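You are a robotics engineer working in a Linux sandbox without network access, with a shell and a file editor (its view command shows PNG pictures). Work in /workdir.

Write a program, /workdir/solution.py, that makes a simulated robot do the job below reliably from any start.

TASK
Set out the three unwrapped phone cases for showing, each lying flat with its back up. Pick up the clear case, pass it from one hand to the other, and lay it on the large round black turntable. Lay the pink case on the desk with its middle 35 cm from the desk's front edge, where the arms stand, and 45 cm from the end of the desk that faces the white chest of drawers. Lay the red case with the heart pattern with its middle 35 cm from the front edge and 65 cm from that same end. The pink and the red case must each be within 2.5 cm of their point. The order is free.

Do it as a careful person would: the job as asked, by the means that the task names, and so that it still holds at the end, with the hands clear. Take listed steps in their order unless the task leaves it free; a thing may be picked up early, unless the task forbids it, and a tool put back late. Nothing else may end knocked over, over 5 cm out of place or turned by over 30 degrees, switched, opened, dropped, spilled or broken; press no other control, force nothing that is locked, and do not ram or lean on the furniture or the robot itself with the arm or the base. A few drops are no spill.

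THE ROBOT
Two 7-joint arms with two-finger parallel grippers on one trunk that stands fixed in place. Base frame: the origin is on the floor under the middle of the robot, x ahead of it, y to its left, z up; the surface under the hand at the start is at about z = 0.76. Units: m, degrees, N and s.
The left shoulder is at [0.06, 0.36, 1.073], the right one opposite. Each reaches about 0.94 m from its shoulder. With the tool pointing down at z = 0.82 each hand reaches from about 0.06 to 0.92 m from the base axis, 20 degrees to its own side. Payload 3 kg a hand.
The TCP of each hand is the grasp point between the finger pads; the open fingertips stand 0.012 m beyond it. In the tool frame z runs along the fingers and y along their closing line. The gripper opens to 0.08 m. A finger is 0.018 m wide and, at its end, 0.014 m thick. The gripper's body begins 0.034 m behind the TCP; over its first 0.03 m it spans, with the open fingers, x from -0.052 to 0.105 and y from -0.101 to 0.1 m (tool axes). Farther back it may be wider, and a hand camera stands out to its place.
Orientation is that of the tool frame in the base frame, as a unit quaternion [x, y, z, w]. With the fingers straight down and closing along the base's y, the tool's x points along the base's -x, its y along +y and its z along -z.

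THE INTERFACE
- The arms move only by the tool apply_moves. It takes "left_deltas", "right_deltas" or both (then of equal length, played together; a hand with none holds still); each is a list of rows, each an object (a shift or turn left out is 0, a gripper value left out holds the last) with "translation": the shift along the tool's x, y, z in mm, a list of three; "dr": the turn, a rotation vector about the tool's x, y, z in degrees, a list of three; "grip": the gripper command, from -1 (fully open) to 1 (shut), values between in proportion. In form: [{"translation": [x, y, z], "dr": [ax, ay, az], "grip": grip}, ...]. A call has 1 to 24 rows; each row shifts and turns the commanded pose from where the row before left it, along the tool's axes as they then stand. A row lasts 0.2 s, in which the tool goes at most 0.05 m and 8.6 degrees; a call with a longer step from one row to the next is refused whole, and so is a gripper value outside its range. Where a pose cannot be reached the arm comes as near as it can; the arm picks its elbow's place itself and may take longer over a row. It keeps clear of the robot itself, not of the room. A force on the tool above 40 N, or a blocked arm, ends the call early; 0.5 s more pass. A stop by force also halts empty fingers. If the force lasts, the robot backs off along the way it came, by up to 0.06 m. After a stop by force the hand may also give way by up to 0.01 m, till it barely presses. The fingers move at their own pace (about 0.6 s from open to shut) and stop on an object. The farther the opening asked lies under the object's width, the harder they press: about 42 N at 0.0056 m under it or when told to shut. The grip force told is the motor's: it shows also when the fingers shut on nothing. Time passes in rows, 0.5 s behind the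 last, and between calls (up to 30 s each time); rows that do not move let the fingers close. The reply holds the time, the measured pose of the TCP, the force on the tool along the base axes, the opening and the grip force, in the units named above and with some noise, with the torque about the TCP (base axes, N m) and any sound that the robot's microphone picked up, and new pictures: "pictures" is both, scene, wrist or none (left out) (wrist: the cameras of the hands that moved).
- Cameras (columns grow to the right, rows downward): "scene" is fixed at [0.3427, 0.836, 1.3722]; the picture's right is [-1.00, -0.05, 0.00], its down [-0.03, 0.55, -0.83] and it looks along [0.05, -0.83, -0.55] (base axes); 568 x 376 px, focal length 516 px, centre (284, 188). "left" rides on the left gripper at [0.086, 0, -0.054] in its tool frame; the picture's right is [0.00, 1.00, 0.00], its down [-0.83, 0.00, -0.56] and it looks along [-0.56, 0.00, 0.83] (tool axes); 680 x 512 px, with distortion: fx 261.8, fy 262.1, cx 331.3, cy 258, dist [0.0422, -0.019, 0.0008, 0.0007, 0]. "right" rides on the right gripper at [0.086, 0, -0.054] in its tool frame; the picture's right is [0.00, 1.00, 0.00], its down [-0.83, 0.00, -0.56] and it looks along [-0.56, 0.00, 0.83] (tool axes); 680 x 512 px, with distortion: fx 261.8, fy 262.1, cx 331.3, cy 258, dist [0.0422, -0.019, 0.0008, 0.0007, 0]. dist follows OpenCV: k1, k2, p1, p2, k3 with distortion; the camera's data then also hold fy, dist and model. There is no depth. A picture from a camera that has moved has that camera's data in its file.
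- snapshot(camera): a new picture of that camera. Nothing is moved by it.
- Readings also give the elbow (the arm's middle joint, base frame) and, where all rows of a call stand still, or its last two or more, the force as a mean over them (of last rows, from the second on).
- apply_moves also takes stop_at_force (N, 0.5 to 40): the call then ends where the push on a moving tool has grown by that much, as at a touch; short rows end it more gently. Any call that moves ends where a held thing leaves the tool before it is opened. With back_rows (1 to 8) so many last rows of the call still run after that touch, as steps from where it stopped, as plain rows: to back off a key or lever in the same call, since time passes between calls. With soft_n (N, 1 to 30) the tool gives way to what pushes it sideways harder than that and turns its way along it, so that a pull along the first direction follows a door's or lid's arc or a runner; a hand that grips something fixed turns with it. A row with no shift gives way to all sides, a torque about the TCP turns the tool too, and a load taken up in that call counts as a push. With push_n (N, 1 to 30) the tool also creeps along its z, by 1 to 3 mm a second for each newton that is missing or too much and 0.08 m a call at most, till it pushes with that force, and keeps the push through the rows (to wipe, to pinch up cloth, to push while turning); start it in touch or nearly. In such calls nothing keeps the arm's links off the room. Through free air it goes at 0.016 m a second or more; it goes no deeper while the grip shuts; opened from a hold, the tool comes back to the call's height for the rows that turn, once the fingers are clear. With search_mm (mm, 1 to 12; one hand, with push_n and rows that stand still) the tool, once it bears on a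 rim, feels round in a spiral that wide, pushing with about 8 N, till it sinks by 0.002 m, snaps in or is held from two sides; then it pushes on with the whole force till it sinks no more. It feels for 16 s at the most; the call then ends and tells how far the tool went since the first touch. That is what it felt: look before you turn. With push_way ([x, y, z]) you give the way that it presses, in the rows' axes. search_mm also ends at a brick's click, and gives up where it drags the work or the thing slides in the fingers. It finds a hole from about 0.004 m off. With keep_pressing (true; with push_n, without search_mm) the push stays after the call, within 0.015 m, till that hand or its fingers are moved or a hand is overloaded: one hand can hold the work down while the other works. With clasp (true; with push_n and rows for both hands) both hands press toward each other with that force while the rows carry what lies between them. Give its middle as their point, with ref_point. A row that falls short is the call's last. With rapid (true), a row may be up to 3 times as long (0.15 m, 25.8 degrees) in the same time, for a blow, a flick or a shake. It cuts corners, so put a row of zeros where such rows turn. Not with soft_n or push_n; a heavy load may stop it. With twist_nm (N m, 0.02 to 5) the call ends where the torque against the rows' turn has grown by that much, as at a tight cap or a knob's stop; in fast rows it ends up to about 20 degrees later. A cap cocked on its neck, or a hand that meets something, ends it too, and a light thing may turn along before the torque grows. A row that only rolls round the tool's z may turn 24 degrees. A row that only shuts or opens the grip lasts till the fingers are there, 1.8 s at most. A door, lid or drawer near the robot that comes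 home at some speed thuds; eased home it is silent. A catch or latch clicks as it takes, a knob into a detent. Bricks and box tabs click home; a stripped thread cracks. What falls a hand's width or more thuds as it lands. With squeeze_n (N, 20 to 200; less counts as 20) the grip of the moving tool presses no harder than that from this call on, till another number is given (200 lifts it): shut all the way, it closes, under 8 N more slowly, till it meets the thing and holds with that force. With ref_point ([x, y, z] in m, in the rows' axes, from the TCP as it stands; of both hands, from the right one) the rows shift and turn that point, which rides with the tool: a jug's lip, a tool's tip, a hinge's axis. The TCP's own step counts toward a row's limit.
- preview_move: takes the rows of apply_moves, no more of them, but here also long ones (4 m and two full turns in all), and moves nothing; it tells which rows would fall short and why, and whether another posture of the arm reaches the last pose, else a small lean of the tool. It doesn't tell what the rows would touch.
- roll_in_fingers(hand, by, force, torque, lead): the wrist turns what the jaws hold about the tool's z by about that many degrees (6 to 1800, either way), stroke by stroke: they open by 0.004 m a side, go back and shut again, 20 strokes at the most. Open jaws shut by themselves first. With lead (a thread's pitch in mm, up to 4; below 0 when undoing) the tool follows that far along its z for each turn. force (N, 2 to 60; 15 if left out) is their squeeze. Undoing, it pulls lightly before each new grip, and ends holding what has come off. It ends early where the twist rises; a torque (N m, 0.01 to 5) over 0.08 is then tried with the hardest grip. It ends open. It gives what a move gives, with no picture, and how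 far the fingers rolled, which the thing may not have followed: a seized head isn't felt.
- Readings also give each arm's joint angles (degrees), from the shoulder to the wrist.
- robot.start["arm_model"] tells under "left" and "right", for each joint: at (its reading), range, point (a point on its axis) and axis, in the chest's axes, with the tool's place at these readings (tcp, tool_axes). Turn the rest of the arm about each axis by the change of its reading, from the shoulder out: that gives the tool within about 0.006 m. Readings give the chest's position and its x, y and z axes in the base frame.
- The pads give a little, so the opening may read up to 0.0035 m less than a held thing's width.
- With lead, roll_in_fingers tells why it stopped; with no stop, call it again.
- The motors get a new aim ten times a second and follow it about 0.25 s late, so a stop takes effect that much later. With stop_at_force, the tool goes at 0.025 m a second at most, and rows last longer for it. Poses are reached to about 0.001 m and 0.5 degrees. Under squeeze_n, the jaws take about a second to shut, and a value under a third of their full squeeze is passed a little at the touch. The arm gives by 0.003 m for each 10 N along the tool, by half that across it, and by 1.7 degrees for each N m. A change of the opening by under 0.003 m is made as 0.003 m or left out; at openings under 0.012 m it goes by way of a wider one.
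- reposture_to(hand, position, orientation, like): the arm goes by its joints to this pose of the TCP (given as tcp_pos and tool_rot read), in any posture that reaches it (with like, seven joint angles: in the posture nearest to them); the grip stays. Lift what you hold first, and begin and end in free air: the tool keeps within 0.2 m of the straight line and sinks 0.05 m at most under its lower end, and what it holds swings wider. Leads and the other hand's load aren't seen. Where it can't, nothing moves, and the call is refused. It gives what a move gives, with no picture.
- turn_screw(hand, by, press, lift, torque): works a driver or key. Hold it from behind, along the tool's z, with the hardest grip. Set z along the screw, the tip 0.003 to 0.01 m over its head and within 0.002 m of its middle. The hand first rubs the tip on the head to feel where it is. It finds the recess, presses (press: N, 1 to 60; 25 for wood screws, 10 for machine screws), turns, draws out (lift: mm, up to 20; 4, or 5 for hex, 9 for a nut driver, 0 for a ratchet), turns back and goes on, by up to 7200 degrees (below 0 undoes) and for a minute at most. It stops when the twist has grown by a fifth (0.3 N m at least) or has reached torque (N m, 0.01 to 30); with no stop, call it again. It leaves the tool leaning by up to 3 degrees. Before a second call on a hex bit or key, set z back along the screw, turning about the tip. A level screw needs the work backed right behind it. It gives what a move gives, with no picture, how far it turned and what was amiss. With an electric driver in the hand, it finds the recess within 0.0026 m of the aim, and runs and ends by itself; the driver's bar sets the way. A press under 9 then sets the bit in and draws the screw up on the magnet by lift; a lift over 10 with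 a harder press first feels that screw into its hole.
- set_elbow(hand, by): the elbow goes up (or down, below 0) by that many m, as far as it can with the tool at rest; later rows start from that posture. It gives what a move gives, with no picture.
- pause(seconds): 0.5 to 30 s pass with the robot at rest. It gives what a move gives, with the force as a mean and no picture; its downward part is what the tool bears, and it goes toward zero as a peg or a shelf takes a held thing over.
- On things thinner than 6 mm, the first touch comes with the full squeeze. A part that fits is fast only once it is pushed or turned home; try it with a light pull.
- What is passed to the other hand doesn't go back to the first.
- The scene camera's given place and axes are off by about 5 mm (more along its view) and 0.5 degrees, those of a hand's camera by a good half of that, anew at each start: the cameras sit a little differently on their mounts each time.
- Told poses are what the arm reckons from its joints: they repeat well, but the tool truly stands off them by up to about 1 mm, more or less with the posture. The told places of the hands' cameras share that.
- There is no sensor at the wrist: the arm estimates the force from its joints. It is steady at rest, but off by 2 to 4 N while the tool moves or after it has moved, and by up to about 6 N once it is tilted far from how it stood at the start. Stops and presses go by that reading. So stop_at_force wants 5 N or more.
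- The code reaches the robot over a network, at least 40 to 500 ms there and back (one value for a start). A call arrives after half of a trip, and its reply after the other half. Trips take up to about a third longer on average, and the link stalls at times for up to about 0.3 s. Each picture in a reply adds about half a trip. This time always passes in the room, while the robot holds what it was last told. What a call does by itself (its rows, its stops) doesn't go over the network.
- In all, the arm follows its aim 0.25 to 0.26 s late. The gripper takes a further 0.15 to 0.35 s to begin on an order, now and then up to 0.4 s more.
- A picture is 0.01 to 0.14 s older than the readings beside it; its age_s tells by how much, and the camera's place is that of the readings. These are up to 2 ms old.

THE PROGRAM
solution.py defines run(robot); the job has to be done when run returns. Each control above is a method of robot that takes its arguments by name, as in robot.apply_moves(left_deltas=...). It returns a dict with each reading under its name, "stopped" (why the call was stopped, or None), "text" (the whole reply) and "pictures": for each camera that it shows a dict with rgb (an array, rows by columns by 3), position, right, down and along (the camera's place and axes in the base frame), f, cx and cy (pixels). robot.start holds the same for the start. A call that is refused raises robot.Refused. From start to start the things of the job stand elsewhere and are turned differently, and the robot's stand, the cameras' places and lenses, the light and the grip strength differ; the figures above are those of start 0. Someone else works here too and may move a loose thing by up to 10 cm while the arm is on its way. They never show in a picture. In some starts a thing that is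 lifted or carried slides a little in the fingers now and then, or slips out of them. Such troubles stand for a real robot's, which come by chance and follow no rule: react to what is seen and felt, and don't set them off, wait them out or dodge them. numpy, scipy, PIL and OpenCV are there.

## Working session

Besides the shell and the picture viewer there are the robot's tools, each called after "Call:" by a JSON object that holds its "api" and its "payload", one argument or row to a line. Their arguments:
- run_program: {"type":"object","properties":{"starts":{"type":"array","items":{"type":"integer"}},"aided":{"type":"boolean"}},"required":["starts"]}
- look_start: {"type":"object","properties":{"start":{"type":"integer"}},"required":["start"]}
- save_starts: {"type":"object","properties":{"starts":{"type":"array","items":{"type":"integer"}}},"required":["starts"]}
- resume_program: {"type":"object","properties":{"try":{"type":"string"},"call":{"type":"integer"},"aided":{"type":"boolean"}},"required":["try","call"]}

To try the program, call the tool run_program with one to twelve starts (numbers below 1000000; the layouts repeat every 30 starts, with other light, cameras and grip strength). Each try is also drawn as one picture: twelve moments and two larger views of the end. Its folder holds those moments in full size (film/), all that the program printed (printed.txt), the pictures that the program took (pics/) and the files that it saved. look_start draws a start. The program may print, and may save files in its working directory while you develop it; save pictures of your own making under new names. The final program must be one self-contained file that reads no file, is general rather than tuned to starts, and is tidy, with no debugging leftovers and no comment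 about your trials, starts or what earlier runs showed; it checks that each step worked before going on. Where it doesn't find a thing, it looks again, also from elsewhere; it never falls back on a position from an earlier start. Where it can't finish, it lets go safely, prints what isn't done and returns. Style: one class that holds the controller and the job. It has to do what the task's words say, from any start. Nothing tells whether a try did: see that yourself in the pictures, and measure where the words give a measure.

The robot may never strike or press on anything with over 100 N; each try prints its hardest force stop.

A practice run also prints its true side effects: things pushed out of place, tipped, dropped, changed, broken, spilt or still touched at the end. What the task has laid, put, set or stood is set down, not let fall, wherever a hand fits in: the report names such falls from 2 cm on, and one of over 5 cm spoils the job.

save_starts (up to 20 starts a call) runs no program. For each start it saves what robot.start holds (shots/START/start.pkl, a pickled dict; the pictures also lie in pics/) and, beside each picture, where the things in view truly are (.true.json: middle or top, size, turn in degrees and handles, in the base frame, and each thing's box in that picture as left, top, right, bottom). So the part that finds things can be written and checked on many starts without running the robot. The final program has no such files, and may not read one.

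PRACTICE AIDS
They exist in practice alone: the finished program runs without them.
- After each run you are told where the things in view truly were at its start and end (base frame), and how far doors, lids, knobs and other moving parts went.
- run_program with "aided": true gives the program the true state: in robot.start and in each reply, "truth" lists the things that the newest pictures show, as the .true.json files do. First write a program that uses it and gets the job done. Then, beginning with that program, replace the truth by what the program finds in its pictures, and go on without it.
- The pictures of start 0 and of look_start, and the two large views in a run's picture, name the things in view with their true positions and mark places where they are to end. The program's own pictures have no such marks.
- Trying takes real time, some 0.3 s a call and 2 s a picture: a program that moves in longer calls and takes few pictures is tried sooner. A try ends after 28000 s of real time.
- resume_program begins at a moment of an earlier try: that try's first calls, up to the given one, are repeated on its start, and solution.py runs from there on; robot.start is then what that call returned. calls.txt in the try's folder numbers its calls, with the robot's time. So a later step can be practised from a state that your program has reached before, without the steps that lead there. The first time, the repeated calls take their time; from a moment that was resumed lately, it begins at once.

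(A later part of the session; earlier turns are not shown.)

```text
truly, at the start (base frame, m): clear argyle phone case middle [0.38, 0.144, 0.766], turned -90.0 degrees; turntable top [0.81, -0.195, 0.799], turned -90.0 degrees; pink argyle phone case middle [0.441, -0.083, 0.766], turned -90.0 degrees; right side of the desk top [0.64, -0.05, 0.76], turned -90.0 degrees; red heart phone case middle [0.45, 0.283, 0.766], turned -90.0 degrees; desk middle [0.621, 0.45, 0.38], turned -90.0 degrees; microfibre cloth middle [0.594, -0.252, 0.761], its own corners [[0.518, -0.186, 0.761], [0.529, -0.323, 0.761], [0.666, -0.317, 0.761], [0.655, -0.18, 0.761]], 100% lying open; turntable power key middle [0.732, -0.195, 0.776], slid to -0.0 (shut 0.0, open 0.002); spray pump middle [0.575, -0.435, 0.891], slid to -0.0 (shut 0.0, open 0.006); printer 7 key middle [0.716, -0.358, 0.813], slid to -0.0 (shut 0.0, open 0.002); turntable platter middle [0.81, -0.195, 0.796], turned to -0.0 degrees (shut 0.0, open 360.0); printer 4 key middle [0.741, -0.358, 0.813], slid to -0.0 (shut 0.0, open 0.002); printer 8 key middle [0.716, -0.386, 0.813], slid to -0.0 (shut 0.0, open 0.002); screen cleaner spray middle [0.575, -0.435, 0.819], turned -90.0 degrees; display turntable middle [0.81, -0.195, 0.775], turned -90.0 degrees; printer 1 key middle [0.766, -0.358, 0.813], slid to -0.0 (shut 0.0, open 0.002)
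truly, at the end (base frame, m): clear argyle phone case middle [0.808, -0.198, 0.805], turned -49.0 degrees; turntable top [0.81, -0.195, 0.799], turned -89.0 degrees; pink argyle phone case middle [0.589, -0.051, 0.766], turned -90.0 degrees; right side of the desk top [0.64, -0.05, 0.76], turned -90.0 degrees; red heart phone case middle [0.587, 0.151, 0.766], turned -90.0 degrees; desk middle [0.621, 0.45, 0.38], turned -90.0 degrees; spray pump middle [0.575, -0.435, 0.891], slid to -0.0 (shut 0.0, open 0.006); microfibre cloth middle [0.594, -0.252, 0.761], its own corners [[0.518, -0.186, 0.761], [0.529, -0.323, 0.761], [0.666, -0.317, 0.761], [0.655, -0.18, 0.761]], 100% lying open; screen cleaner spray middle [0.575, -0.435, 0.819], turned -90.0 degrees; printer 7 key middle [0.716, -0.358, 0.813], slid to -0.0 (shut 0.0, open 0.002); printer 8 key middle [0.716, -0.386, 0.813], slid to -0.0 (shut 0.0, open 0.002); turntable power key middle [0.732, -0.195, 0.776], slid to -0.0 (shut 0.0, open 0.002); printer 4 key middle [0.741, -0.358, 0.813], slid to -0.0 (shut 0.0, open 0.002); printer 9 key middle [0.716, -0.414, 0.813], slid to -0.0 (shut 0.0, open 0.002); printer 5 key middle [0.741, -0.386, 0.813], slid to -0.0 (shut 0.0, open 0.002); printer 1 key middle [0.766, -0.358, 0.813], slid to -0.0 (shut 0.0, open 0.002)
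truly, parts that move: turntable power key slides from 0 (shut) to 2 (open) mm: -0 at the start, -0 to -0 on the way, -0 at the end; spray pump slides from 0 (shut) to 6 (open) mm: -0 at the start, -0 to -0 on the way, -0 at the end; printer 7 key slides from 0 (shut) to 2 (open) mm: -0 at the start, -0 to -0 on the way, -0 at the end; turntable platter turns from 0 (shut) to 360 (open) degrees: -0 at the start, -0 to 0.8 on the way, 0.8 at the end; printer 4 key slides from 0 (shut) to 2 (open) mm: -0 at the start, -0 to -0 on the way, -0 at the end; printer 8 key slides from 0 (shut) to 2 (open) mm: -0 at the start, -0 to -0 on the way, -0 at the end; printer 1 key slides from 0 (shut) to 2 (open) mm: -0 at the start, -0 to -0 on the way, -0 at the end; printer 9 key slides from 0 (shut) to 2 (open) mm: -0 at the start, -0 to -0 on the way, -0 at the end
[103] MOVED at near pink [0.403, -0.116, 0.766] -1.0 tilt 0 w 0.0186 0.0218 f 0.1 0.0
[129] retry pink [0.395, -0.116, 0.766] -1.0 tilt 0 w 0.0186 0.0188 f 0.1 0.1
[188] !! left [0.5138 0.2773 0.7731] err [ 0.1 -0.6 -0.4] 0.3 F [0.2, -0.9, 0.2] q [0, 23, 8, 143, -11, 14, -71] w 0.0216 stopped in row 6 (left hand): the force on the tool passed its limit at 40 N (the readings are fro

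start 15: the program ran to its end; ended at 153 s after 104 calls; force stops 0; side effects: none; picture: runs/017_start15/film.png
truly, at the start (base frame, m): clear argyle phone case middle [0.339, 0.059, 0.766], turned -117.0 degrees; turntable top [0.81, -0.145, 0.799], turned -90.0 degrees; pink argyle phone case middle [0.339, -0.07, 0.766], turned -90.0 degrees; right side of the desk top [0.64, 0.0, 0.76], turned -90.0 degrees; red heart phone case middle [0.401, 0.196, 0.766], turned -90.0 degrees; desk middle [0.621, 0.5, 0.38], turned -90.0 degrees; spray pump middle [0.575, -0.385, 0.891], slid to -0.0 (shut 0.0, open 0.006); microfibre cloth middle [0.594, -0.202, 0.761], its own corners [[0.518, -0.136, 0.761], [0.529, -0.274, 0.761], [0.666, -0.267, 0.761], [0.655, -0.13, 0.761]], 100% lying open; red flower phone case middle [0.766, 0.358, 0.767], turned -84.0 degrees; red flower case bag middle [0.763, 0.357, 0.767]; screen cleaner spray middle [0.575, -0.385, 0.819], turned -90.0 degrees; turntable power key middle [0.732, -0.145, 0.776], slid to -0.0 (shut 0.0, open 0.002); printer 7 key middle [0.716, -0.308, 0.813], slid to -0.0 (shut 0.0, open 0.002); printer 8 key middle [0.716, -0.336, 0.813], slid to -0.0 (shut 0.0, open 0.002); printer 4 key middle [0.741, -0.308, 0.813], slid to -0.0 (shut 0.0, open 0.002); printer 5 key middle [0.741, -0.336, 0.813], slid to -0.0 (shut 0.0, open 0.002)
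truly, at the end (base frame, m): clear argyle phone case middle [0.812, -0.146, 0.805], turned -48.0 degrees; turntable top [0.81, -0.145, 0.799], turned -91.0 degrees; pink argyle phone case middle [0.588, -0.003, 0.766], turned -90.0 degrees; right side of the desk top [0.64, 0.0, 0.76], turned -90.0 degrees; red heart phone case middle [0.589, 0.2, 0.766], turned -90.0 degrees; desk middle [0.621, 0.5, 0.38], turned -90.0 degrees; spray pump middle [0.575, -0.385, 0.891], slid to -0.0 (shut 0.0, open 0.006); screen cleaner spray middle [0.575, -0.385, 0.819], turned -90.0 degrees; microfibre cloth middle [0.594, -0.202, 0.761], its own corners [[0.518, -0.136, 0.761], [0.529, -0.274, 0.761], [0.666, -0.267, 0.761], [0.655, -0.13, 0.761]], 100% lying open; printer 7 key middle [0.716, -0.308, 0.813], slid to -0.0 (shut 0.0, open 0.002); printer 8 key middle [0.716, -0.336, 0.813], slid to -0.0 (shut 0.0, open 0.002); printer 4 key middle [0.741, -0.308, 0.813], slid to -0.0 (shut 0.0, open 0.002); printer 9 key middle [0.716, -0.364, 0.813], slid to -0.0 (shut 0.0, open 0.002); printer 5 key middle [0.741, -0.336, 0.813], slid to -0.0 (shut 0.0, open 0.002); printer print key middle [0.716, -0.392, 0.813], slid to -0.0 (shut 0.0, open 0.002); printer 6 key middle [0.741, -0.364, 0.813], slid to -0.0 (shut 0.0, open 0.002)
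truly, parts that move: spray pump slides from 0 (shut) to 6 (open) mm: -0 at the start, -0 to -0 on the way, -0 at the end; turntable power key slides from 0 (shut) to 2 (open) mm: -0 at the start, -0 to -0 on the way, -0 at the end; printer 7 key slides from 0 (shut) to 2 (open) mm: -0 at the start, -0 to -0 on the way, -0 at the end; printer 8 key slides from 0 (shut) to 2 (open) mm: -0 at the start, -0 to -0 on the way, -0 at the end; printer 4 key slides from 0 (shut) to 2 (open) mm: -0 at the start, -0 to -0 on the way, -0 at the end; printer 5 key slides from 0 (shut) to 2 (open) mm: -0 at the start, -0 to -0 on the way, -0 at the end; printer 9 key slides from 0 (shut) to 2 (open) mm: -0 at the start, -0 to -0 on the way, -0 at the end; printer 1 key slides from 0 (shut) to 2 (open) mm: -0 at the start, -0 to -0 on the way, -0 at the end

start 16: the program ran to its end; ended at 149 s after 104 calls; force stops 0; side effects: none; picture: runs/017_start16/film.png
truly, at the start (base frame, m): clear argyle phone case middle [0.277, 0.066, 0.766], turned -91.0 degrees; turntable top [0.76, -0.295, 0.799], turned -90.0 degrees; pink argyle phone case middle [0.3, -0.131, 0.766], turned -90.0 degrees; right side of the desk top [0.59, -0.15, 0.76], turned -90.0 degrees; red heart phone case middle [0.259, 0.186, 0.766], turned -90.0 degrees; desk middle [0.571, 0.35, 0.38], turned -90.0 degrees; spray pump middle [0.525, -0.535, 0.891], slid to -0.0 (shut 0.0, open 0.006); microfibre cloth middle [0.544, -0.352, 0.761], its own corners [[0.468, -0.286, 0.761], [0.479, -0.424, 0.761], [0.616, -0.417, 0.761], [0.605, -0.28, 0.761]], 100% lying open; red flower phone case middle [0.716, 0.208, 0.767], turned -84.0 degrees; red flower case bag middle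 [0.713, 0.207, 0.767]; printer 7 key middle [0.666, -0.458, 0.813], slid to -0.0 (shut 0.0, open 0.002); turntable power key middle [0.682, -0.295, 0.776], slid to -0.0 (shut 0.0, open 0.002); printer 4 key middle [0.691, -0.458, 0.813], slid to -0.0 (shut 0.0, open 0.002); screen cleaner spray middle [0.525, -0.535, 0.819], turned -90.0 degrees; black dragon phone case middle [0.726, 0.323, 0.767], turned -87.0 degrees; printer 8 key middle [0.666, -0.486, 0.813], slid to -0.0 (shut 0.0, open 0.002)
truly, at the end (base frame, m): clear argyle phone case middle [0.756, -0.296, 0.805], turned -50.0 degrees; turntable top [0.76, -0.295, 0.799], turned -90.0 degrees; pink argyle phone case middle [0.538, -0.151, 0.766], turned -90.0 degrees; right side of the desk top [0.59, -0.15, 0.76], turned -90.0 degrees; red heart phone case middle [0.539, 0.049, 0.766], turned -90.0 degrees; desk middle [0.571, 0.35, 0.38], turned -90.0 degrees; microfibre cloth middle [0.544, -0.352, 0.761], its own corners [[0.468, -0.286, 0.761], [0.479, -0.424, 0.761], [0.616, -0.417, 0.761], [0.605, -0.28, 0.761]], 100% lying open; spray pump middle [0.525, -0.535, 0.891], slid to -0.0 (shut 0.0, open 0.006); turntable power key middle [0.682, -0.295, 0.776], slid to -0.0 (shut 0.0, open 0.002); phone middle [0.45, 0.439, 0.765], turned -90.0 degrees; red flower phone case middle [0.716, 0.208, 0.767], turned -84.0 degrees; red flower case bag middle [0.713, 0.207, 0.767]; printer 7 key middle [0.666, -0.458, 0.813], slid to -0.0 (shut 0.0, open 0.002); turntable platter middle [0.76, -0.295, 0.796], turned to 0.0 degrees (shut 0.0, open 360.0); black dragon phone case middle [0.726, 0.323, 0.767], turned -87.0 degrees; screen cleaner spray middle [0.525, -0.535, 0.819], turned -90.0 degrees
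truly, parts that move: spray pump slides from 0 (shut) to 6 (open) mm: -0 at the start, -0 to -0 on the way, -0 at the end; printer 7 key slides from 0 (shut) to 2 (open) mm: -0 at the start, -0 to -0 on the way, -0 at the end; turntable power key slides from 0 (shut) to 2 (open) mm: -0 at the start, -0 to -0 on the way, -0 at the end; printer 4 key slides from 0 (shut) to 2 (open) mm: -0 at the start, -0 to -0 on the way, -0 at the end; printer 8 key slides from 0 (shut) to 2 (open) mm: -0 at the start, -0 to -0 on the way, -0 at the end; printer 5 key slides from 0 (shut) to 2 (open) mm: -0 at the start, -0 to -0 on the way, -0 at the end; printer 1 key slides from 0 (shut) to 2 (open) mm: -0 at the start, -0 to -0 on the way, -0 at the end; printer 9 key slides from 0 (shut) to 2 (open) mm: -0 at the start, -0 to -0 on the way, -0 at the end

start 17: the program ran to its end; ended at 152 s after 104 calls; force stops 0; side effects: none; picture: runs/017_start17/film.png
truly, at the start (base frame, m): clear argyle phone case middle [0.332, 0.073, 0.766], turned -98.0 degrees; turntable top [0.76, -0.145, 0.799], turned -90.0 degrees; pink argyle phone case middle [0.34, -0.089, 0.766], turned -90.0 degrees; right side of the desk top [0.59, 0.0, 0.76], turned -90.0 degrees; red heart phone case middle [0.345, 0.248, 0.766], turned -90.0 degrees; desk middle [0.571, 0.5, 0.38], turned -90.0 degrees; microfibre cloth middle [0.544, -0.202, 0.761], its own corners [[0.468, -0.136, 0.761], [0.479, -0.274, 0.761], [0.616, -0.267, 0.761], [0.605, -0.13, 0.761]], 100% lying open; spray pump middle [0.525, -0.385, 0.891], slid to -0.0 (shut 0.0, open 0.006); printer 7 key middle [0.666, -0.308, 0.813], slid to -0.0 (shut 0.0, open 0.002); turntable power key middle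 [0.682, -0.145, 0.776], slid to -0.0 (shut 0.0, open 0.002); red flower phone case middle [0.716, 0.358, 0.767], turned -84.0 degrees; red flower case bag middle [0.713, 0.357, 0.767]; printer 4 key middle [0.691, -0.308, 0.813], slid to -0.0 (shut 0.0, open 0.002); printer 8 key middle [0.666, -0.336, 0.813], slid to -0.0 (shut 0.0, open 0.002); screen cleaner spray middle [0.525, -0.385, 0.819], turned -90.0 degrees; printer 1 key middle [0.716, -0.308, 0.813], slid to -0.0 (shut 0.0, open 0.002)
truly, at the end (base frame, m): clear argyle phone case middle [0.757, -0.148, 0.805], turned -49.0 degrees; turntable top [0.76, -0.145, 0.799], turned -90.0 degrees; pink argyle phone case middle [0.538, 0.001, 0.766], turned -90.0 degrees; right side of the desk top [0.59, 0.0, 0.76], turned -90.0 degrees; red heart phone case middle [0.538, 0.2, 0.766], turned -90.0 degrees; desk middle [0.571, 0.5, 0.38], turned -90.0 degrees; spray pump middle [0.525, -0.385, 0.891], slid to -0.0 (shut 0.0, open 0.006); screen cleaner spray middle [0.525, -0.385, 0.819], turned -90.0 degrees; microfibre cloth middle [0.544, -0.202, 0.761], its own corners [[0.468, -0.136, 0.761], [0.479, -0.274, 0.761], [0.616, -0.267, 0.761], [0.605, -0.13, 0.761]], 100% lying open; printer 7 key middle [0.666, -0.308, 0.813], slid to -0.0 (shut 0.0, open 0.002); printer 8 key middle [0.666, -0.336, 0.813], slid to -0.0 (shut 0.0, open 0.002); printer 4 key middle [0.691, -0.308, 0.813], slid to -0.0 (shut 0.0, open 0.002); printer 9 key middle [0.666, -0.364, 0.813], slid to -0.0 (shut 0.0, open 0.002); printer 5 key middle [0.691, -0.336, 0.813], slid to -0.0 (shut 0.0, open 0.002); printer print key middle [0.666, -0.392, 0.813], slid to -0.0 (shut 0.0, open 0.002); printer 1 key middle [0.716, -0.308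, 0.813], slid to -0.0 (shut 0.0, open 0.002)
truly, parts that move: spray pump slides from 0 (shut) to 6 (open) mm: -0 at the start, -0 to -0 on the way, -0 at the end; printer 7 key slides from 0 (shut) to 2 (open) mm: -0 at the start, -0 to -0 on the way, -0 at the end; turntable power key slides from 0 (shut) to 2 (open) mm: -0 at the start, -0 to -0 on the way, -0 at the end; printer 4 key slides from 0 (shut) to 2 (open) mm: -0 at the start, -0 to -0 on the way, -0 at the end; printer 8 key slides from 0 (shut) to 2 (open) mm: -0 at the start, -0 to -0 on the way, -0 at the end; printer 1 key slides from 0 (shut) to 2 (open) mm: -0 at the start, -0 to -0 on the way, -0 at the end; printer 5 key slides from 0 (shut) to 2 (open) mm: -0 at the start, -0 to -0 on the way, -0 at the end; printer 9 key slides from 0 (shut) to 2 (open) mm: -0 at the start, -0 to -0 on the way, -0 at the end

start 18: the program ran to its end; ended at 184 s after 148 calls; force stops 0; side effects: none; picture: runs/017_start18/film.png
truly, at the start (base frame, m): clear argyle phone case middle [0.431, 0.09, 0.766], turned -126.0 degrees; turntable top [0.81, -0.195, 0.799], turned -90.0 degrees; pink argyle phone case middle [0.431, -0.099, 0.766], turned -90.0 degrees; right side of the desk top [0.64, -0.05, 0.76], turned -90.0 degrees; red heart phone case middle [0.451, 0.267, 0.766], turned -90.0 degrees; desk middle [0.621, 0.45, 0.38], turned -90.0 degrees; spray pump middle [0.575, -0.435, 0.891], slid to -0.0 (shut 0.0, open 0.006); printer 7 key middle [0.716, -0.358, 0.813], slid to -0.0 (shut 0.0, open 0.002); turntable power key middle [0.732, -0.195, 0.776], slid to -0.0 (shut 0.0, open 0.002); printer 4 key middle [0.741, -0.358, 0.813], slid to -0.0 (shut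 0.0, open 0.002); microfibre cloth middle [0.594, -0.252, 0.761], its own corners [[0.518, -0.186, 0.761], [0.529, -0.324, 0.761], [0.666, -0.317, 0.761], [0.655, -0.18, 0.761]], 100% lying open; printer 8 key middle [0.716, -0.386, 0.813], slid to -0.0 (shut 0.0, open 0.002); printer 1 key middle [0.766, -0.358, 0.813], slid to -0.0 (shut 0.0, open 0.002); printer 5 key middle [0.741, -0.386, 0.813], slid to -0.0 (shut 0.0, open 0.002); turntable platter middle [0.81, -0.195, 0.796], turned to -0.0 degrees (shut 0.0, open 360.0); printer 9 key middle [0.716, -0.414, 0.813], slid to -0.0 (shut 0.0, open 0.002)
truly, at the end (base frame, m): clear argyle phone case middle [0.806, -0.197, 0.805], turned -50.0 degrees; turntable top [0.81, -0.195, 0.799], turned -90.0 degrees; pink argyle phone case middle [0.589, -0.049, 0.766], turned -90.0 degrees; right side of the desk top [0.64, -0.05, 0.76], turned -90.0 degrees; red heart phone case middle [0.589, 0.149, 0.766], turned -90.0 degrees; desk middle [0.621, 0.45, 0.38], turned -90.0 degrees; spray pump middle [0.575, -0.435, 0.891], slid to -0.0 (shut 0.0, open 0.006); microfibre cloth middle [0.594, -0.252, 0.761], its own corners [[0.518, -0.186, 0.761], [0.529, -0.324, 0.761], [0.666, -0.317, 0.761], [0.655, -0.18, 0.761]], 100% lying open; screen cleaner spray middle [0.575, -0.435, 0.819], turned -90.0 degrees; printer 7 key middle [0.716, -0.358, 0.813], slid to -0.0 (shut 0.0, open 0.002); printer 8 key middle [0.716, -0.386, 0.813], slid to -0.0 (shut 0.0, open 0.002); turntable power key middle [0.732, -0.195, 0.776], slid to -0.0 (shut 0.0, open 0.002); printer 4 key middle [0.741, -0.358, 0.813], slid to -0.0 (shut 0.0, open 0.002); printer 9 key middle [0.716, -0.414, 0.813], slid to -0.0 (shut 0.0, open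 0.002); printer 5 key middle [0.741, -0.386, 0.813], slid to -0.0 (shut 0.0, open 0.002); printer 1 key middle [0.766, -0.358, 0.813], slid to -0.0 (shut 0.0, open 0.002)
truly, parts that move: spray pump slides from 0 (shut) to 6 (open) mm: -0 at the start, -0 to -0 on the way, -0 at the end; printer 7 key slides from 0 (shut) to 2 (open) mm: -0 at the start, -0 to -0 on the way, -0 at the end; turntable power key slides from 0 (shut) to 2 (open) mm: -0 at the start, -0 to -0 on the way, -0 at the end; printer 4 key slides from 0 (shut) to 2 (open) mm: -0 at the start, -0 to -0 on the way, -0 at the end; printer 8 key slides from 0 (shut) to 2 (open) mm: -0 at the start, -0 to -0 on the way, -0 at the end; printer 1 key slides from 0 (shut) to 2 (open) mm: -0 at the start, -0 to -0 on the way, -0 at the end; printer 5 key slides from 0 (shut) to 2 (open) mm: -0 at the start, -0 to -0 on the way, -0 at the end; turntable platter turns from 0 (shut) to 360 (open) degrees: -0 at the start, -0 to -0 on the way, -0 at the end
[18] MOVED at near clear [0.488, 0.092, 0.766] -37.0 tilt 0 w 0.0224 0.08 f 0.0 0.0
[100] retry pink [0.423, -0.097, 0.766] -1.0 tilt 0 w 0.0188 0.0184 f 0.1 0.0
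[148] retry red [0.445, 0.267, 0.766] 0.0 tilt 0 w 0.0188 0.0188 f 0.2 0.1

start 19: the program ran to its end; ended at 144 s after 104 calls; force stops 0; side effects: none; picture: runs/017_start19/film.png
truly, at the start (base frame, m): clear argyle phone case middle [0.378, -0.063, 0.766], turned 65.0 degrees; turntable top [0.81, -0.245, 0.799], turned -90.0 degrees; pink argyle phone case middle [0.41, -0.23, 0.766], turned -90.0 degrees; right side of the desk top [0.64, -0.1, 0.76], turned -90.0 degrees; red heart phone case middle [0.415, 0.085, 0.766], turned -90.0 degrees; desk middle [0.621, 0.4, 0.38], turned -90.0 degrees; spray pump middle [0.575, -0.485, 0.891], slid to -0.0 (shut 0.0, open 0.006); screen cleaner spray middle [0.575, -0.485, 0.819], turned -90.0 degrees; microfibre cloth middle [0.594, -0.302, 0.761], its own corners [[0.518, -0.236, 0.761], [0.529, -0.374, 0.761], [0.666, -0.367, 0.761], [0.655, -0.23, 0.761]], 100% lying open; printer 7 key middle [0.716, -0.408, 0.813], slid to -0.0 (shut 0.0, open 0.002); printer 8 key middle [0.716, -0.436, 0.813], slid to -0.0 (shut 0.0, open 0.002); printer 9 key middle [0.716, -0.464, 0.813], slid to -0.0 (shut 0.0, open 0.002); printer 4 key middle [0.741, -0.408, 0.813], slid to -0.0 (shut 0.0, open 0.002); printer 5 key middle [0.741, -0.436, 0.813], slid to -0.0 (shut 0.0, open 0.002); printer print key middle [0.716, -0.492, 0.813], slid to -0.0 (shut 0.0, open 0.002); printer 6 key middle [0.741, -0.464, 0.813], slid to -0.0 (shut 0.0, open 0.002)
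truly, at the end (base frame, m): clear argyle phone case middle [0.805, -0.249, 0.805], turned -49.0 degrees; pink argyle phone case middle [0.588, -0.101, 0.766], turned -90.0 degrees; right side of the desk top [0.64, -0.1, 0.76], turned -90.0 degrees; red heart phone case middle [0.588, 0.1, 0.766], turned -90.0 degrees; desk middle [0.621, 0.4, 0.38], turned -90.0 degrees; spray pump middle [0.575, -0.485, 0.891], slid to -0.0 (shut 0.0, open 0.006); microfibre cloth middle [0.594, -0.302, 0.761], its own corners [[0.518, -0.236, 0.761], [0.529, -0.374, 0.761], [0.666, -0.367, 0.761], [0.655, -0.23, 0.761]], 100% lying open; phone middle [0.5, 0.407, 0.765], turned -90.0 degrees; screen cleaner spray middle [0.575, -0.485, 0.819], turned -90.0 degrees; turntable power key middle [0.732, -0.245, 0.776], slid to -0.0 (shut 0.0, open 0.002); printer 7 key middle [0.716, -0.408, 0.813], slid to -0.0 (shut 0.0, open 0.002); printer 8 key middle [0.716, -0.436, 0.813], slid to -0.0 (shut 0.0, open 0.002); printer 4 key middle [0.741, -0.408, 0.813], slid to -0.0 (shut 0.0, open 0.002); red flower phone case middle [0.766, 0.258, 0.767], turned -84.0 degrees; red flower case bag middle [0.763, 0.257, 0.767]; printer 9 key middle [0.716, -0.464, 0.813], slid to -0.0 (shut 0.0, open 0.002)
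truly, parts that move: spray pump slides from 0 (shut) to 6 (open) mm: -0 at the start, -0 to -0 on the way, -0 at the end; printer 7 key slides from 0 (shut) to 2 (open) mm: -0 at the start, -0 to -0 on the way, -0 at the end; printer 8 key slides from 0 (shut) to 2 (open) mm: -0 at the start, -0 to -0 on the way, -0 at the end; printer 9 key slides from 0 (shut) to 2 (open) mm: -0 at the start, -0 to -0 on the way, -0 at the end; printer 4 key slides from 0 (shut) to 2 (open) mm: -0 at the start, -0 to -0 on the way, -0 at the end; printer 5 key slides from 0 (shut) to 2 (open) mm: -0 at the start, -0 to -0 on the way, -0 at the end; printer print key slides from 0 (shut) to 2 (open) mm: -0 at the start, -0 to -0 on the way, -0 at the end; printer 6 key slides from 0 (shut) to 2 (open) mm: -0 at the start, -0 to -0 on the way, -0 at the end

start 20: the program ran to its end; ended at 147 s after 114 calls; force stops 0; side effects: none; picture: runs/017_start20/film.png
truly, at the start (base frame, m): clear argyle phone case middle [0.321, -0.086, 0.766], turned -113.0 degrees; turntable top [0.81, -0.245, 0.799], turned -90.0 degrees; pink argyle phone case middle [0.374, -0.24, 0.766], turned -90.0 degrees; right side of the desk top [0.64, -0.1, 0.76], turned -90.0 degrees; red heart phone case middle [0.342, 0.1, 0.766], turned -90.0 degrees; desk middle [0.62, 0.4, 0.38], turned -90.0 degrees; spray pump middle [0.575, -0.485, 0.891], slid to -0.0 (shut 0.0, open 0.006); microfibre cloth middle [0.594, -0.302, 0.761], its own corners [[0.518, -0.236, 0.761], [0.529, -0.373, 0.761], [0.666, -0.367, 0.761], [0.655, -0.23, 0.761]], 100% lying open; screen cleaner spray middle [0.575, -0.485, 0.819], turned -90.0 degrees; printer 7 key middle [0.716, -0.408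, 0.813], slid to -0.0 (shut 0.0, open 0.002); volume up key middle [0.513, 0.309, 0.764], slid to -0.0 (shut 0.0, open 0.001); volume down key middle [0.501, 0.309, 0.764], slid to -0.0 (shut 0.0, open 0.001); printer 8 key middle [0.716, -0.436, 0.813], slid to -0.0 (shut 0.0, open 0.002); printer 4 key middle [0.741, -0.408, 0.813], slid to -0.0 (shut 0.0, open 0.002); turntable power key middle [0.732, -0.245, 0.776], slid to -0.0 (shut 0.0, open 0.002); printer 9 key middle [0.716, -0.464, 0.813], slid to -0.0 (shut 0.0, open 0.002)
truly, at the end (base frame, m): clear argyle phone case middle [0.809, -0.248, 0.805], turned -50.0 degrees; turntable top [0.81, -0.245, 0.799], turned -90.0 degrees; pink argyle phone case middle [0.587, -0.099, 0.766], turned -90.0 degrees; right side of the desk top [0.64, -0.1, 0.76], turned -90.0 degrees; red heart phone case middle [0.587, 0.101, 0.766], turned -90.0 degrees; desk middle [0.62, 0.4, 0.38], turned -90.0 degrees; spray pump middle [0.575, -0.485, 0.891], slid to -0.0 (shut 0.0, open 0.006); phone middle [0.47, 0.35, 0.765], turned -90.0 degrees; microfibre cloth middle [0.594, -0.302, 0.761], its own corners [[0.518, -0.236, 0.761], [0.529, -0.373, 0.761], [0.666, -0.367, 0.761], [0.655, -0.23, 0.761]], 100% lying open; screen cleaner spray middle [0.575, -0.485, 0.819], turned -90.0 degrees; turntable power key middle [0.732, -0.245, 0.776], slid to -0.0 (shut 0.0, open 0.002); printer 7 key middle [0.716, -0.408, 0.813], slid to -0.0 (shut 0.0, open 0.002); printer 8 key middle [0.716, -0.436, 0.813], slid to -0.0 (shut 0.0, open 0.002); printer 4 key middle [0.741, -0.408, 0.813], slid to -0.0 (shut 0.0, open 0.002); red flower phone case middle [0.765, 0.258, 0.767], turned -84.0 degrees; red flower case bag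 middle [0.763, 0.258, 0.767]
truly, parts that move: spray pump slides from 0 (shut) to 6 (open) mm: -0 at the start, -0 to -0 on the way, -0 at the end; printer 7 key slides from 0 (shut) to 2 (open) mm: -0 at the start, -0 to -0 on the way, -0 at the end; volume up key slides from 0 (shut) to 1 (open) mm: -0 at the start, -0 to -0 on the way, -0 at the end; volume down key slides from 0 (shut) to 1 (open) mm: -0 at the start, -0 to -0 on the way, -0 at the end; printer 8 key slides from 0 (shut) to 2 (open) mm: -0 at the start, -0 to -0 on the way, -0 at the end; printer 4 key slides from 0 (shut) to 2 (open) mm: -0 at the start, -0 to -0 on the way, -0 at the end; turntable power key slides from 0 (shut) to 2 (open) mm: -0 at the start, -0 to -0 on the way, -0 at the end; printer 9 key slides from 0 (shut) to 2 (open) mm: -0 at the start, -0 to -0 on the way, -0 at the end
[17] MOVED at near clear [0.412, -0.064, 0.766] -32.0 tilt 0 w 0.0221 0.0799 f 0.0 0.1

start 21: the program ran to its end; ended at 141 s after 104 calls; force stops 0; side effects: none; picture: runs/017_start21/film.png
truly, at the start (base frame, m): clear argyle phone case middle [0.409, -0.009, 0.766], turned -95.0 degrees; turntable top [0.81, -0.195, 0.799], turned -90.0 degrees; pink argyle phone case middle [0.35, -0.147, 0.766], turned -90.0 degrees; right side of the desk top [0.64, -0.05, 0.76], turned -90.0 degrees; red heart phone case middle [0.413, 0.103, 0.766], turned -90.0 degrees; desk middle [0.621, 0.45, 0.38], turned -90.0 degrees; spray pump middle [0.575, -0.435, 0.891], slid to -0.0 (shut 0.0, open 0.006); printer 7 key middle [0.716, -0.358, 0.813], slid to -0.0 (shut 0.0, open 0.002); screen cleaner spray middle [0.575, -0.435, 0.819], turned -90.0 degrees; printer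 8 key middle [0.716, -0.386, 0.813], slid to -0.0 (shut 0.0, open 0.002); printer 9 key middle [0.716, -0.414, 0.813], slid to -0.0 (shut 0.0, open 0.002); printer 4 key middle [0.741, -0.358, 0.813], slid to -0.0 (shut 0.0, open 0.002); printer 5 key middle [0.741, -0.386, 0.813], slid to -0.0 (shut 0.0, open 0.002); printer print key middle [0.716, -0.442, 0.813], slid to -0.0 (shut 0.0, open 0.002); printer 6 key middle [0.741, -0.414, 0.813], slid to -0.0 (shut 0.0, open 0.002); printer 1 key middle [0.766, -0.358, 0.813], slid to -0.0 (shut 0.0, open 0.002)
truly, at the end (base frame, m): clear argyle phone case middle [0.806, -0.198, 0.805], turned -49.0 degrees; turntable top [0.81, -0.195, 0.799], turned -90.0 degrees; pink argyle phone case middle [0.588, -0.05, 0.766], turned -90.0 degrees; right side of the desk top [0.64, -0.05, 0.76], turned -90.0 degrees; red heart phone case middle [0.588, 0.15, 0.766], turned -90.0 degrees; desk middle [0.621, 0.45, 0.38], turned -90.0 degrees; spray pump middle [0.575, -0.435, 0.891], slid to -0.0 (shut 0.0, open 0.006); microfibre cloth middle [0.594, -0.252, 0.761], its own corners [[0.518, -0.186, 0.761], [0.529, -0.324, 0.761], [0.666, -0.317, 0.761], [0.655, -0.18, 0.761]], 100% lying open; screen cleaner spray middle [0.575, -0.435, 0.819], turned -90.0 degrees; phone middle [0.5, 0.437, 0.765], turned -90.0 degrees; printer 7 key middle [0.716, -0.358, 0.813], slid to -0.0 (shut 0.0, open 0.002); printer 8 key middle [0.716, -0.386, 0.813], slid to -0.0 (shut 0.0, open 0.002); turntable power key middle [0.732, -0.195, 0.776], slid to -0.0 (shut 0.0, open 0.002); printer 4 key middle [0.741, -0.358, 0.813], slid to -0.0 (shut 0.0, open 0.002); printer 9 key middle [0.716, -0.414, 0.813], slid to -0.0 (shut 0.0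, open 0.002); printer 5 key middle [0.741, -0.386, 0.813], slid to -0.0 (shut 0.0, open 0.002)
truly, parts that move: spray pump slides from 0 (shut) to 6 (open) mm: -0 at the start, -0 to -0 on the way, -0 at the end; printer 7 key slides from 0 (shut) to 2 (open) mm: -0 at the start, -0 to -0 on the way, -0 at the end; printer 8 key slides from 0 (shut) to 2 (open) mm: -0 at the start, -0 to -0 on the way, -0 at the end; printer 9 key slides from 0 (shut) to 2 (open) mm: -0 at the start, -0 to -0 on the way, -0 at the end; printer 4 key slides from 0 (shut) to 2 (open) mm: -0 at the start, -0 to -0 on the way, -0 at the end; printer 5 key slides from 0 (shut) to 2 (open) mm: -0 at the start, -0 to -0 on the way, -0 at the end; printer print key slides from 0 (shut) to 2 (open) mm: -0 at the start, -0 to -0 on the way, -0 at the end; printer 6 key slides from 0 (shut) to 2 (open) mm: -0 at the start, -0 to -0 on the way, -0 at the end

start 22: the program ran to its end; ended at 163 s after 105 calls; force stops 0; side effects: case clear was dropped, not set down; clear argyle phone case was let fall 6 cm into its place; picture: runs/017_start22/film.png
truly, at the start (base frame, m): clear argyle phone case middle [0.347, 0.07, 0.766], turned 167.0 degrees; turntable top [0.76, -0.195, 0.799], turned -90.0 degrees; pink argyle phone case middle [0.377, -0.095, 0.766], turned -90.0 degrees; right side of the desk top [0.59, -0.05, 0.76], turned -90.0 degrees; red heart phone case middle [0.334, 0.233, 0.766], turned -90.0 degrees; desk middle [0.571, 0.45, 0.38], turned -90.0 degrees; turntable power key middle [0.682, -0.195, 0.776], slid to -0.0 (shut 0.0, open 0.002); microfibre cloth middle [0.544, -0.252, 0.761], its own corners [[0.468, -0.186, 0.761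], [0.479, -0.324, 0.761], [0.616, -0.317, 0.761], [0.605, -0.18, 0.761]], 100% lying open; turntable platter middle [0.76, -0.195, 0.796], turned to -0.0 degrees (shut 0.0, open 360.0); printer 7 key middle [0.666, -0.358, 0.813], slid to -0.0 (shut 0.0, open 0.002); printer 4 key middle [0.691, -0.358, 0.813], slid to -0.0 (shut 0.0, open 0.002); display turntable middle [0.76, -0.195, 0.775], turned -90.0 degrees; printer 1 key middle [0.716, -0.358, 0.813], slid to -0.0 (shut 0.0, open 0.002); printer 8 key middle [0.666, -0.386, 0.813], slid to -0.0 (shut 0.0, open 0.002); printer 5 key middle [0.691, -0.386, 0.813], slid to -0.0 (shut 0.0, open 0.002); printer 2 key middle [0.716, -0.386, 0.813], slid to -0.0 (shut 0.0, open 0.002)
truly, at the end (base frame, m): clear argyle phone case middle [0.614, -0.29, 0.794], turned -152.0 degrees; turntable top [0.76, -0.195, 0.799], turned -90.0 degrees; pink argyle phone case middle [0.538, -0.048, 0.766], turned -90.0 degrees; right side of the desk top [0.59, -0.05, 0.76], turned -90.0 degrees; red heart phone case middle [0.537, 0.151, 0.766], turned -90.0 degrees; desk middle [0.571, 0.45, 0.38], turned -90.0 degrees; spray pump middle [0.525, -0.435, 0.891], slid to -0.0 (shut 0.0, open 0.006); microfibre cloth middle [0.543, -0.251, 0.761], its own corners [[0.466, -0.185, 0.761], [0.479, -0.323, 0.761], [0.616, -0.314, 0.761], [0.604, -0.177, 0.761]], 100% lying open; screen cleaner spray middle [0.525, -0.435, 0.819], turned -90.0 degrees; printer 7 key middle [0.666, -0.358, 0.813], slid to -0.0 (shut 0.0, open 0.002); printer 8 key middle [0.666, -0.386, 0.813], slid to -0.0 (shut 0.0, open 0.002); printer 4 key middle [0.691, -0.358, 0.813], slid to -0.0 (shut 0.0, open 0.002); turntable power key middle [0.682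, -0.195, 0.776], slid to -0.0 (shut 0.0, open 0.002); printer 9 key middle [0.666, -0.414, 0.813], slid to -0.0 (shut 0.0, open 0.002); printer 5 key middle [0.691, -0.386, 0.813], slid to -0.0 (shut 0.0, open 0.002); printer 1 key middle [0.716, -0.358, 0.813], slid to -0.0 (shut 0.0, open 0.002)
truly, parts that move: turntable power key slides from 0 (shut) to 2 (open) mm: -0 at the start, -0 to -0 on the way, -0 at the end; turntable platter turns from 0 (shut) to 360 (open) degrees: -0 at the start, -0 to -0 on the way, -0 at the end; printer 7 key slides from 0 (shut) to 2 (open) mm: -0 at the start, -0 to -0 on the way, -0 at the end; printer 4 key slides from 0 (shut) to 2 (open) mm: -0 at the start, -0 to -0 on the way, -0 at the end; printer 1 key slides from 0 (shut) to 2 (open) mm: -0 at the start, -0 to -0 on the way, -0 at the end; printer 8 key slides from 0 (shut) to 2 (open) mm: -0 at the start, -0 to -0 on the way, -0 at the end; printer 5 key slides from 0 (shut) to 2 (open) mm: -0 at the start, -0 to -0 on the way, -0 at the end; printer 2 key slides from 0 (shut) to 2 (open) mm: -0 at the start, -0 to -0 on the way, -0 at the end
```

```bash
cd /workdir && for s in 22 18 14; do echo == $s; grep -v -E "plan|END" runs/017_start$s/log.txt | cut -c1-125; done; for s in 11 12 13 15 16 17 19 20 21; do echo == $s; grep -E "present|over|held" runs/017_start$s/log.txt | awk '{$1="";printf "%s |",$0} END{print ""}' | sed 's/ clear//g' | cut -c1-360; done
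```

```text
== 22
[33] pick clear depth 3.4 tip 0.7614 True w 0.0138 q [62, 21, -7, 147, 12, 12, -149]
[42] present clear [0.52, 0.002, 0.836] 90.0 tilt 29 w 0.0137 0.08 f 18.0 0.1
[55] passed 0.011 clear [0.52, 0.004, 0.838] 90.0 tilt 29 w 0.0186 0.011 f 0.0 31.8
[62] over clear [0.759, -0.194, 0.857] 42.0 tilt 28 w 0.0186 0.011 f 0.1 31.9
[79] laid clear [0.614, -0.29, 0.794] -62.0 tilt 156 w 0.0186 0.08 f 0.0 0.0
[105] pick pink depth 3.9 tip 0.7603 True w 0.0138 q [18, 24, 13, 142, -20, 15, -40]
[109] held pink [0.54, -0.048, 0.797] 0.0 tilt 0 w 0.0186 0.0138 f 0.1 19.6
[115] laid pink [0.538, -0.048, 0.766] 0.0 tilt 0 w 0.0186 0.0188 f 0.0 0.1
[138] pick red depth 4.1 tip 0.7619 True w 0.0137 q [57, 47, 4, 95, -4, 39, -27]
[142] held red [0.539, 0.15, 0.795] 0.0 tilt 0 w 0.0186 0.0137 f 0.2 18.3
[150] laid red [0.537, 0.151, 0.766] 0.0 tilt 0 w 0.0186 0.0187 f 0.1 0.1
== 18
[18] MOVED at near clear [0.488, 0.092, 0.766] -37.0 tilt 0 w 0.0224 0.08 f 0.0 0.0
[37] pick clear depth 3.6 tip 0.7605 False w 0.0136 q [31, 33, 2, 122, -2, 25, -92]
[44] present clear [0.569, 0.003, 0.835] 90.0 tilt 28 w 0.0136 0.08 f 17.5 0.0
[55] passed 0.0108 clear [0.569, 0.005, 0.838] 90.0 tilt 29 w 0.0188 0.0108 f 0.1 43.3
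[61] over clear [0.809, -0.195, 0.855] 42.0 tilt 28 w 0.0188 0.0108 f 0.0 42.6
[77] laid clear [0.806, -0.197, 0.805] 40.0 tilt 0 w 0.0188 0.08 f 0.0 0.0
[97] pick pink depth 3.6 tip 0.7719 False w 0.0116 q [10, 27, 18, 134, -21, 22, -44]
[100] retry pink [0.423, -0.097, 0.766] -1.0 tilt 0 w 0.0188 0.0184 f 0.1 0.0
[117] pick pink depth 3.7 tip 0.7615 True w 0.0136 q [5, 29, 22, 135, -30, 20, -36]
[120] held pink [0.59, -0.048, 0.797] 0.0 tilt 0 w 0.0188 0.0136 f 0.1 17.9
[126] laid pink [0.589, -0.049, 0.766] 0.0 tilt 0 w 0.0188 0.0188 f 0.0 0.1
[146] pick red depth 3.7 tip 0.7718 False w 0.012 q [1, 22, 9, 142, -13, 17, -68]
[148] retry red [0.445, 0.267, 0.766] 0.0 tilt 0 w 0.0188 0.0188 f 0.2 0.1
[164] pick red depth 3.9 tip 0.7615 True w 0.0136 q [-3, 23, 12, 143, -19, 15, -64]
[168] held red [0.59, 0.149, 0.796] 0.0 tilt 0 w 0.0136 0.0188 f 17.6 0.1
[173] laid red [0.589, 0.149, 0.766] 0.0 tilt 0 w 0.0188 0.0188 f 0.0 0.0
== 14
[35] pick clear depth 3.5 tip 0.7615 True w 0.014 q [11, 22, 15, 145, -24, 14, -42]
[41] present clear [0.571, 0.002, 0.835] 89.0 tilt 28 w 0.0138 0.08 f 20.3 0.1
[56] passed 0.0106 clear [0.571, 0.004, 0.837] 89.0 tilt 29 w 0.0186 0.0106 f 0.0 40.9
[64] over clear [0.81, -0.197, 0.856] 41.0 tilt 29 w 0.0186 0.0106 f 0.0 40.6
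[83] laid clear [0.808, -0.198, 0.805] 41.0 tilt 0 w 0.0186 0.0796 f 0.1 0.0
[103] MOVED at near pink [0.403, -0.116, 0.766] -1.0 tilt 0 w 0.0186 0.0218 f 0.1 0.0
[126] pick pink depth 3.6 tip 0.7719 False w 0.0118 q [12, 23, 15, 141, -18, 18, -46]
[129] retry pink [0.395, -0.116, 0.766] -1.0 tilt 0 w 0.0186 0.0188 f 0.1 0.1
[152] pick pink depth 4.2 tip 0.7611 True w 0.0136 q [15, 24, 12, 142, -20, 15, -43]
[156] held pink [0.59, -0.05, 0.796] 0.0 tilt 1 w 0.0186 0.0136 f 0.1 20.2
[163] laid pink [0.589, -0.051, 0.766] 0.0 tilt 0 w 0.0186 0.0186 f 0.1 0.0
[188] !! left [0.5138 0.2773 0.7731] err [ 0.1 -0.6 -0.4] 0.3 F [0.2, -0.9, 0.2] q [0, 23, 8, 143, -11, 14, -71] w 0.0216 sto
[190] pick red depth 2.9 tip 0.7611 False w 0.0138 q [0, 23, 8, 143, -11, 14, -72]
[194] held red [0.591, 0.15, 0.796] 0.0 tilt 1 w 0.0138 0.0186 f 20.8 0.1
[202] laid red [0.587, 0.151, 0.766] 0.0 tilt 0 w 0.0188 0.0186 f 0.1 0.0
== 11
 present [0.57, 0.006, 0.84] 90.0 tilt 33 w 0.0133 0.08 f 18.4 0.1 | over [0.809, -0.196, 0.855] 41.0 tilt 29 w 0.0194 0.0107 f 0.0 41.0 | held pink [0.59, -0.05, 0.796] 0.0 tilt 0 w 0.0194 0.0139 f 0.1 19.9 | held red [0.591, 0.151, 0.798] 0.0 tilt 2 w 0.0136 0.0188 f 19.5 0.0 |
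== 12
 present [0.521, 0.003, 0.836] 90.0 tilt 28 w 0.0137 0.0801 f 18.6 0.1 | over [0.759, -0.247, 0.857] 42.0 tilt 28 w 0.0188 0.0112 f 0.0 32.6 | held pink [0.54, -0.101, 0.796] 0.0 tilt 0 w 0.0137 0.0801 f 19.3 0.1 | held red [0.54, 0.101, 0.796] 0.0 tilt 0 w 0.0188 0.0137 f 0.0 18.8 |
== 13
 present [0.519, 0.002, 0.835] 89.0 tilt 29 w 0.0138 0.08 f 17.1 0.0 | over [0.759, -0.196, 0.856] 41.0 tilt 28 w 0.0194 0.0109 f 0.0 42.0 | held pink [0.539, -0.051, 0.796] 0.0 tilt 1 w 0.0136 0.0799 f 20.8 0.0 | held red [0.539, 0.15, 0.797] 0.0 tilt 0 w 0.0186 0.0138 f 0.0 17.2 |
== 15
 present [0.571, 0.002, 0.835] 90.0 tilt 28 w 0.0137 0.08 f 19.6 0.0 | over [0.808, -0.146, 0.854] 41.0 tilt 30 w 0.0184 0.0106 f 0.1 34.2 | held pink [0.59, -0.002, 0.795] 0.0 tilt 1 w 0.0184 0.0137 f 0.0 20.6 | held red [0.589, 0.201, 0.797] 0.0 tilt 0 w 0.0137 0.0186 f 19.3 0.0 |
== 16
 present [0.52, 0.003, 0.838] 90.0 tilt 30 w 0.0134 0.0799 f 20.3 0.0 | over [0.758, -0.295, 0.856] 41.0 tilt 28 w 0.0194 0.0108 f 0.1 41.9 | held pink [0.539, -0.15, 0.796] 0.0 tilt 0 w 0.0137 0.0799 f 16.9 0.1 | held red [0.54, 0.05, 0.796] 0.0 tilt 0 w 0.0187 0.0137 f 0.2 16.6 |
== 17
 present [0.523, 0.004, 0.838] 90.0 tilt 30 w 0.0136 0.08 f 17.8 0.1 | over [0.761, -0.146, 0.856] 42.0 tilt 28 w 0.0186 0.011 f 0.1 34.2 | held pink [0.54, 0.002, 0.798] 0.0 tilt 1 w 0.0186 0.0136 f 0.1 20.6 | held red [0.54, 0.198, 0.791] 0.0 tilt 1 w 0.0186 0.0139 f 0.1 19.4 |
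== 19
 present [0.57, 0.002, 0.836] 90.0 tilt 28 w 0.0136 0.0801 f 18.4 0.1 | over [0.808, -0.245, 0.857] 42.0 tilt 28 w 0.0185 0.0112 f 0.2 34.4 | held pink [0.59, -0.099, 0.795] 0.0 tilt 1 w 0.0185 0.0136 f 0.1 19.4 | held red [0.59, 0.101, 0.795] 0.0 tilt 0 w 0.0136 0.0185 f 19.9 0.0 |
== 20
 present [0.569, 0.005, 0.837] 90.0 tilt 31 w 0.0133 0.0799 f 17.5 0.1 | over [0.81, -0.247, 0.855] 41.0 tilt 29 w 0.0185 0.0106 f 0.0 38.0 | held pink [0.588, -0.1, 0.796] 0.0 tilt 0 w 0.0137 0.0798 f 18.2 0.1 | held red [0.589, 0.1, 0.798] 0.0 tilt 3 w 0.0134 0.0798 f 17.7 0.0 |
== 21
 present [0.57, 0.002, 0.835] 90.0 tilt 28 w 0.0136 0.08 f 18.8 0.0 | over [0.808, -0.196, 0.856] 41.0 tilt 28 w 0.0186 0.0109 f 0.1 35.0 | held pink [0.59, -0.051, 0.794] 0.0 tilt 1 w 0.0136 0.08 f 19.1 0.0 | held red [0.589, 0.15, 0.795] 0.0 tilt 0 w 0.0136 0.08 f 20.2 0.2 |
```

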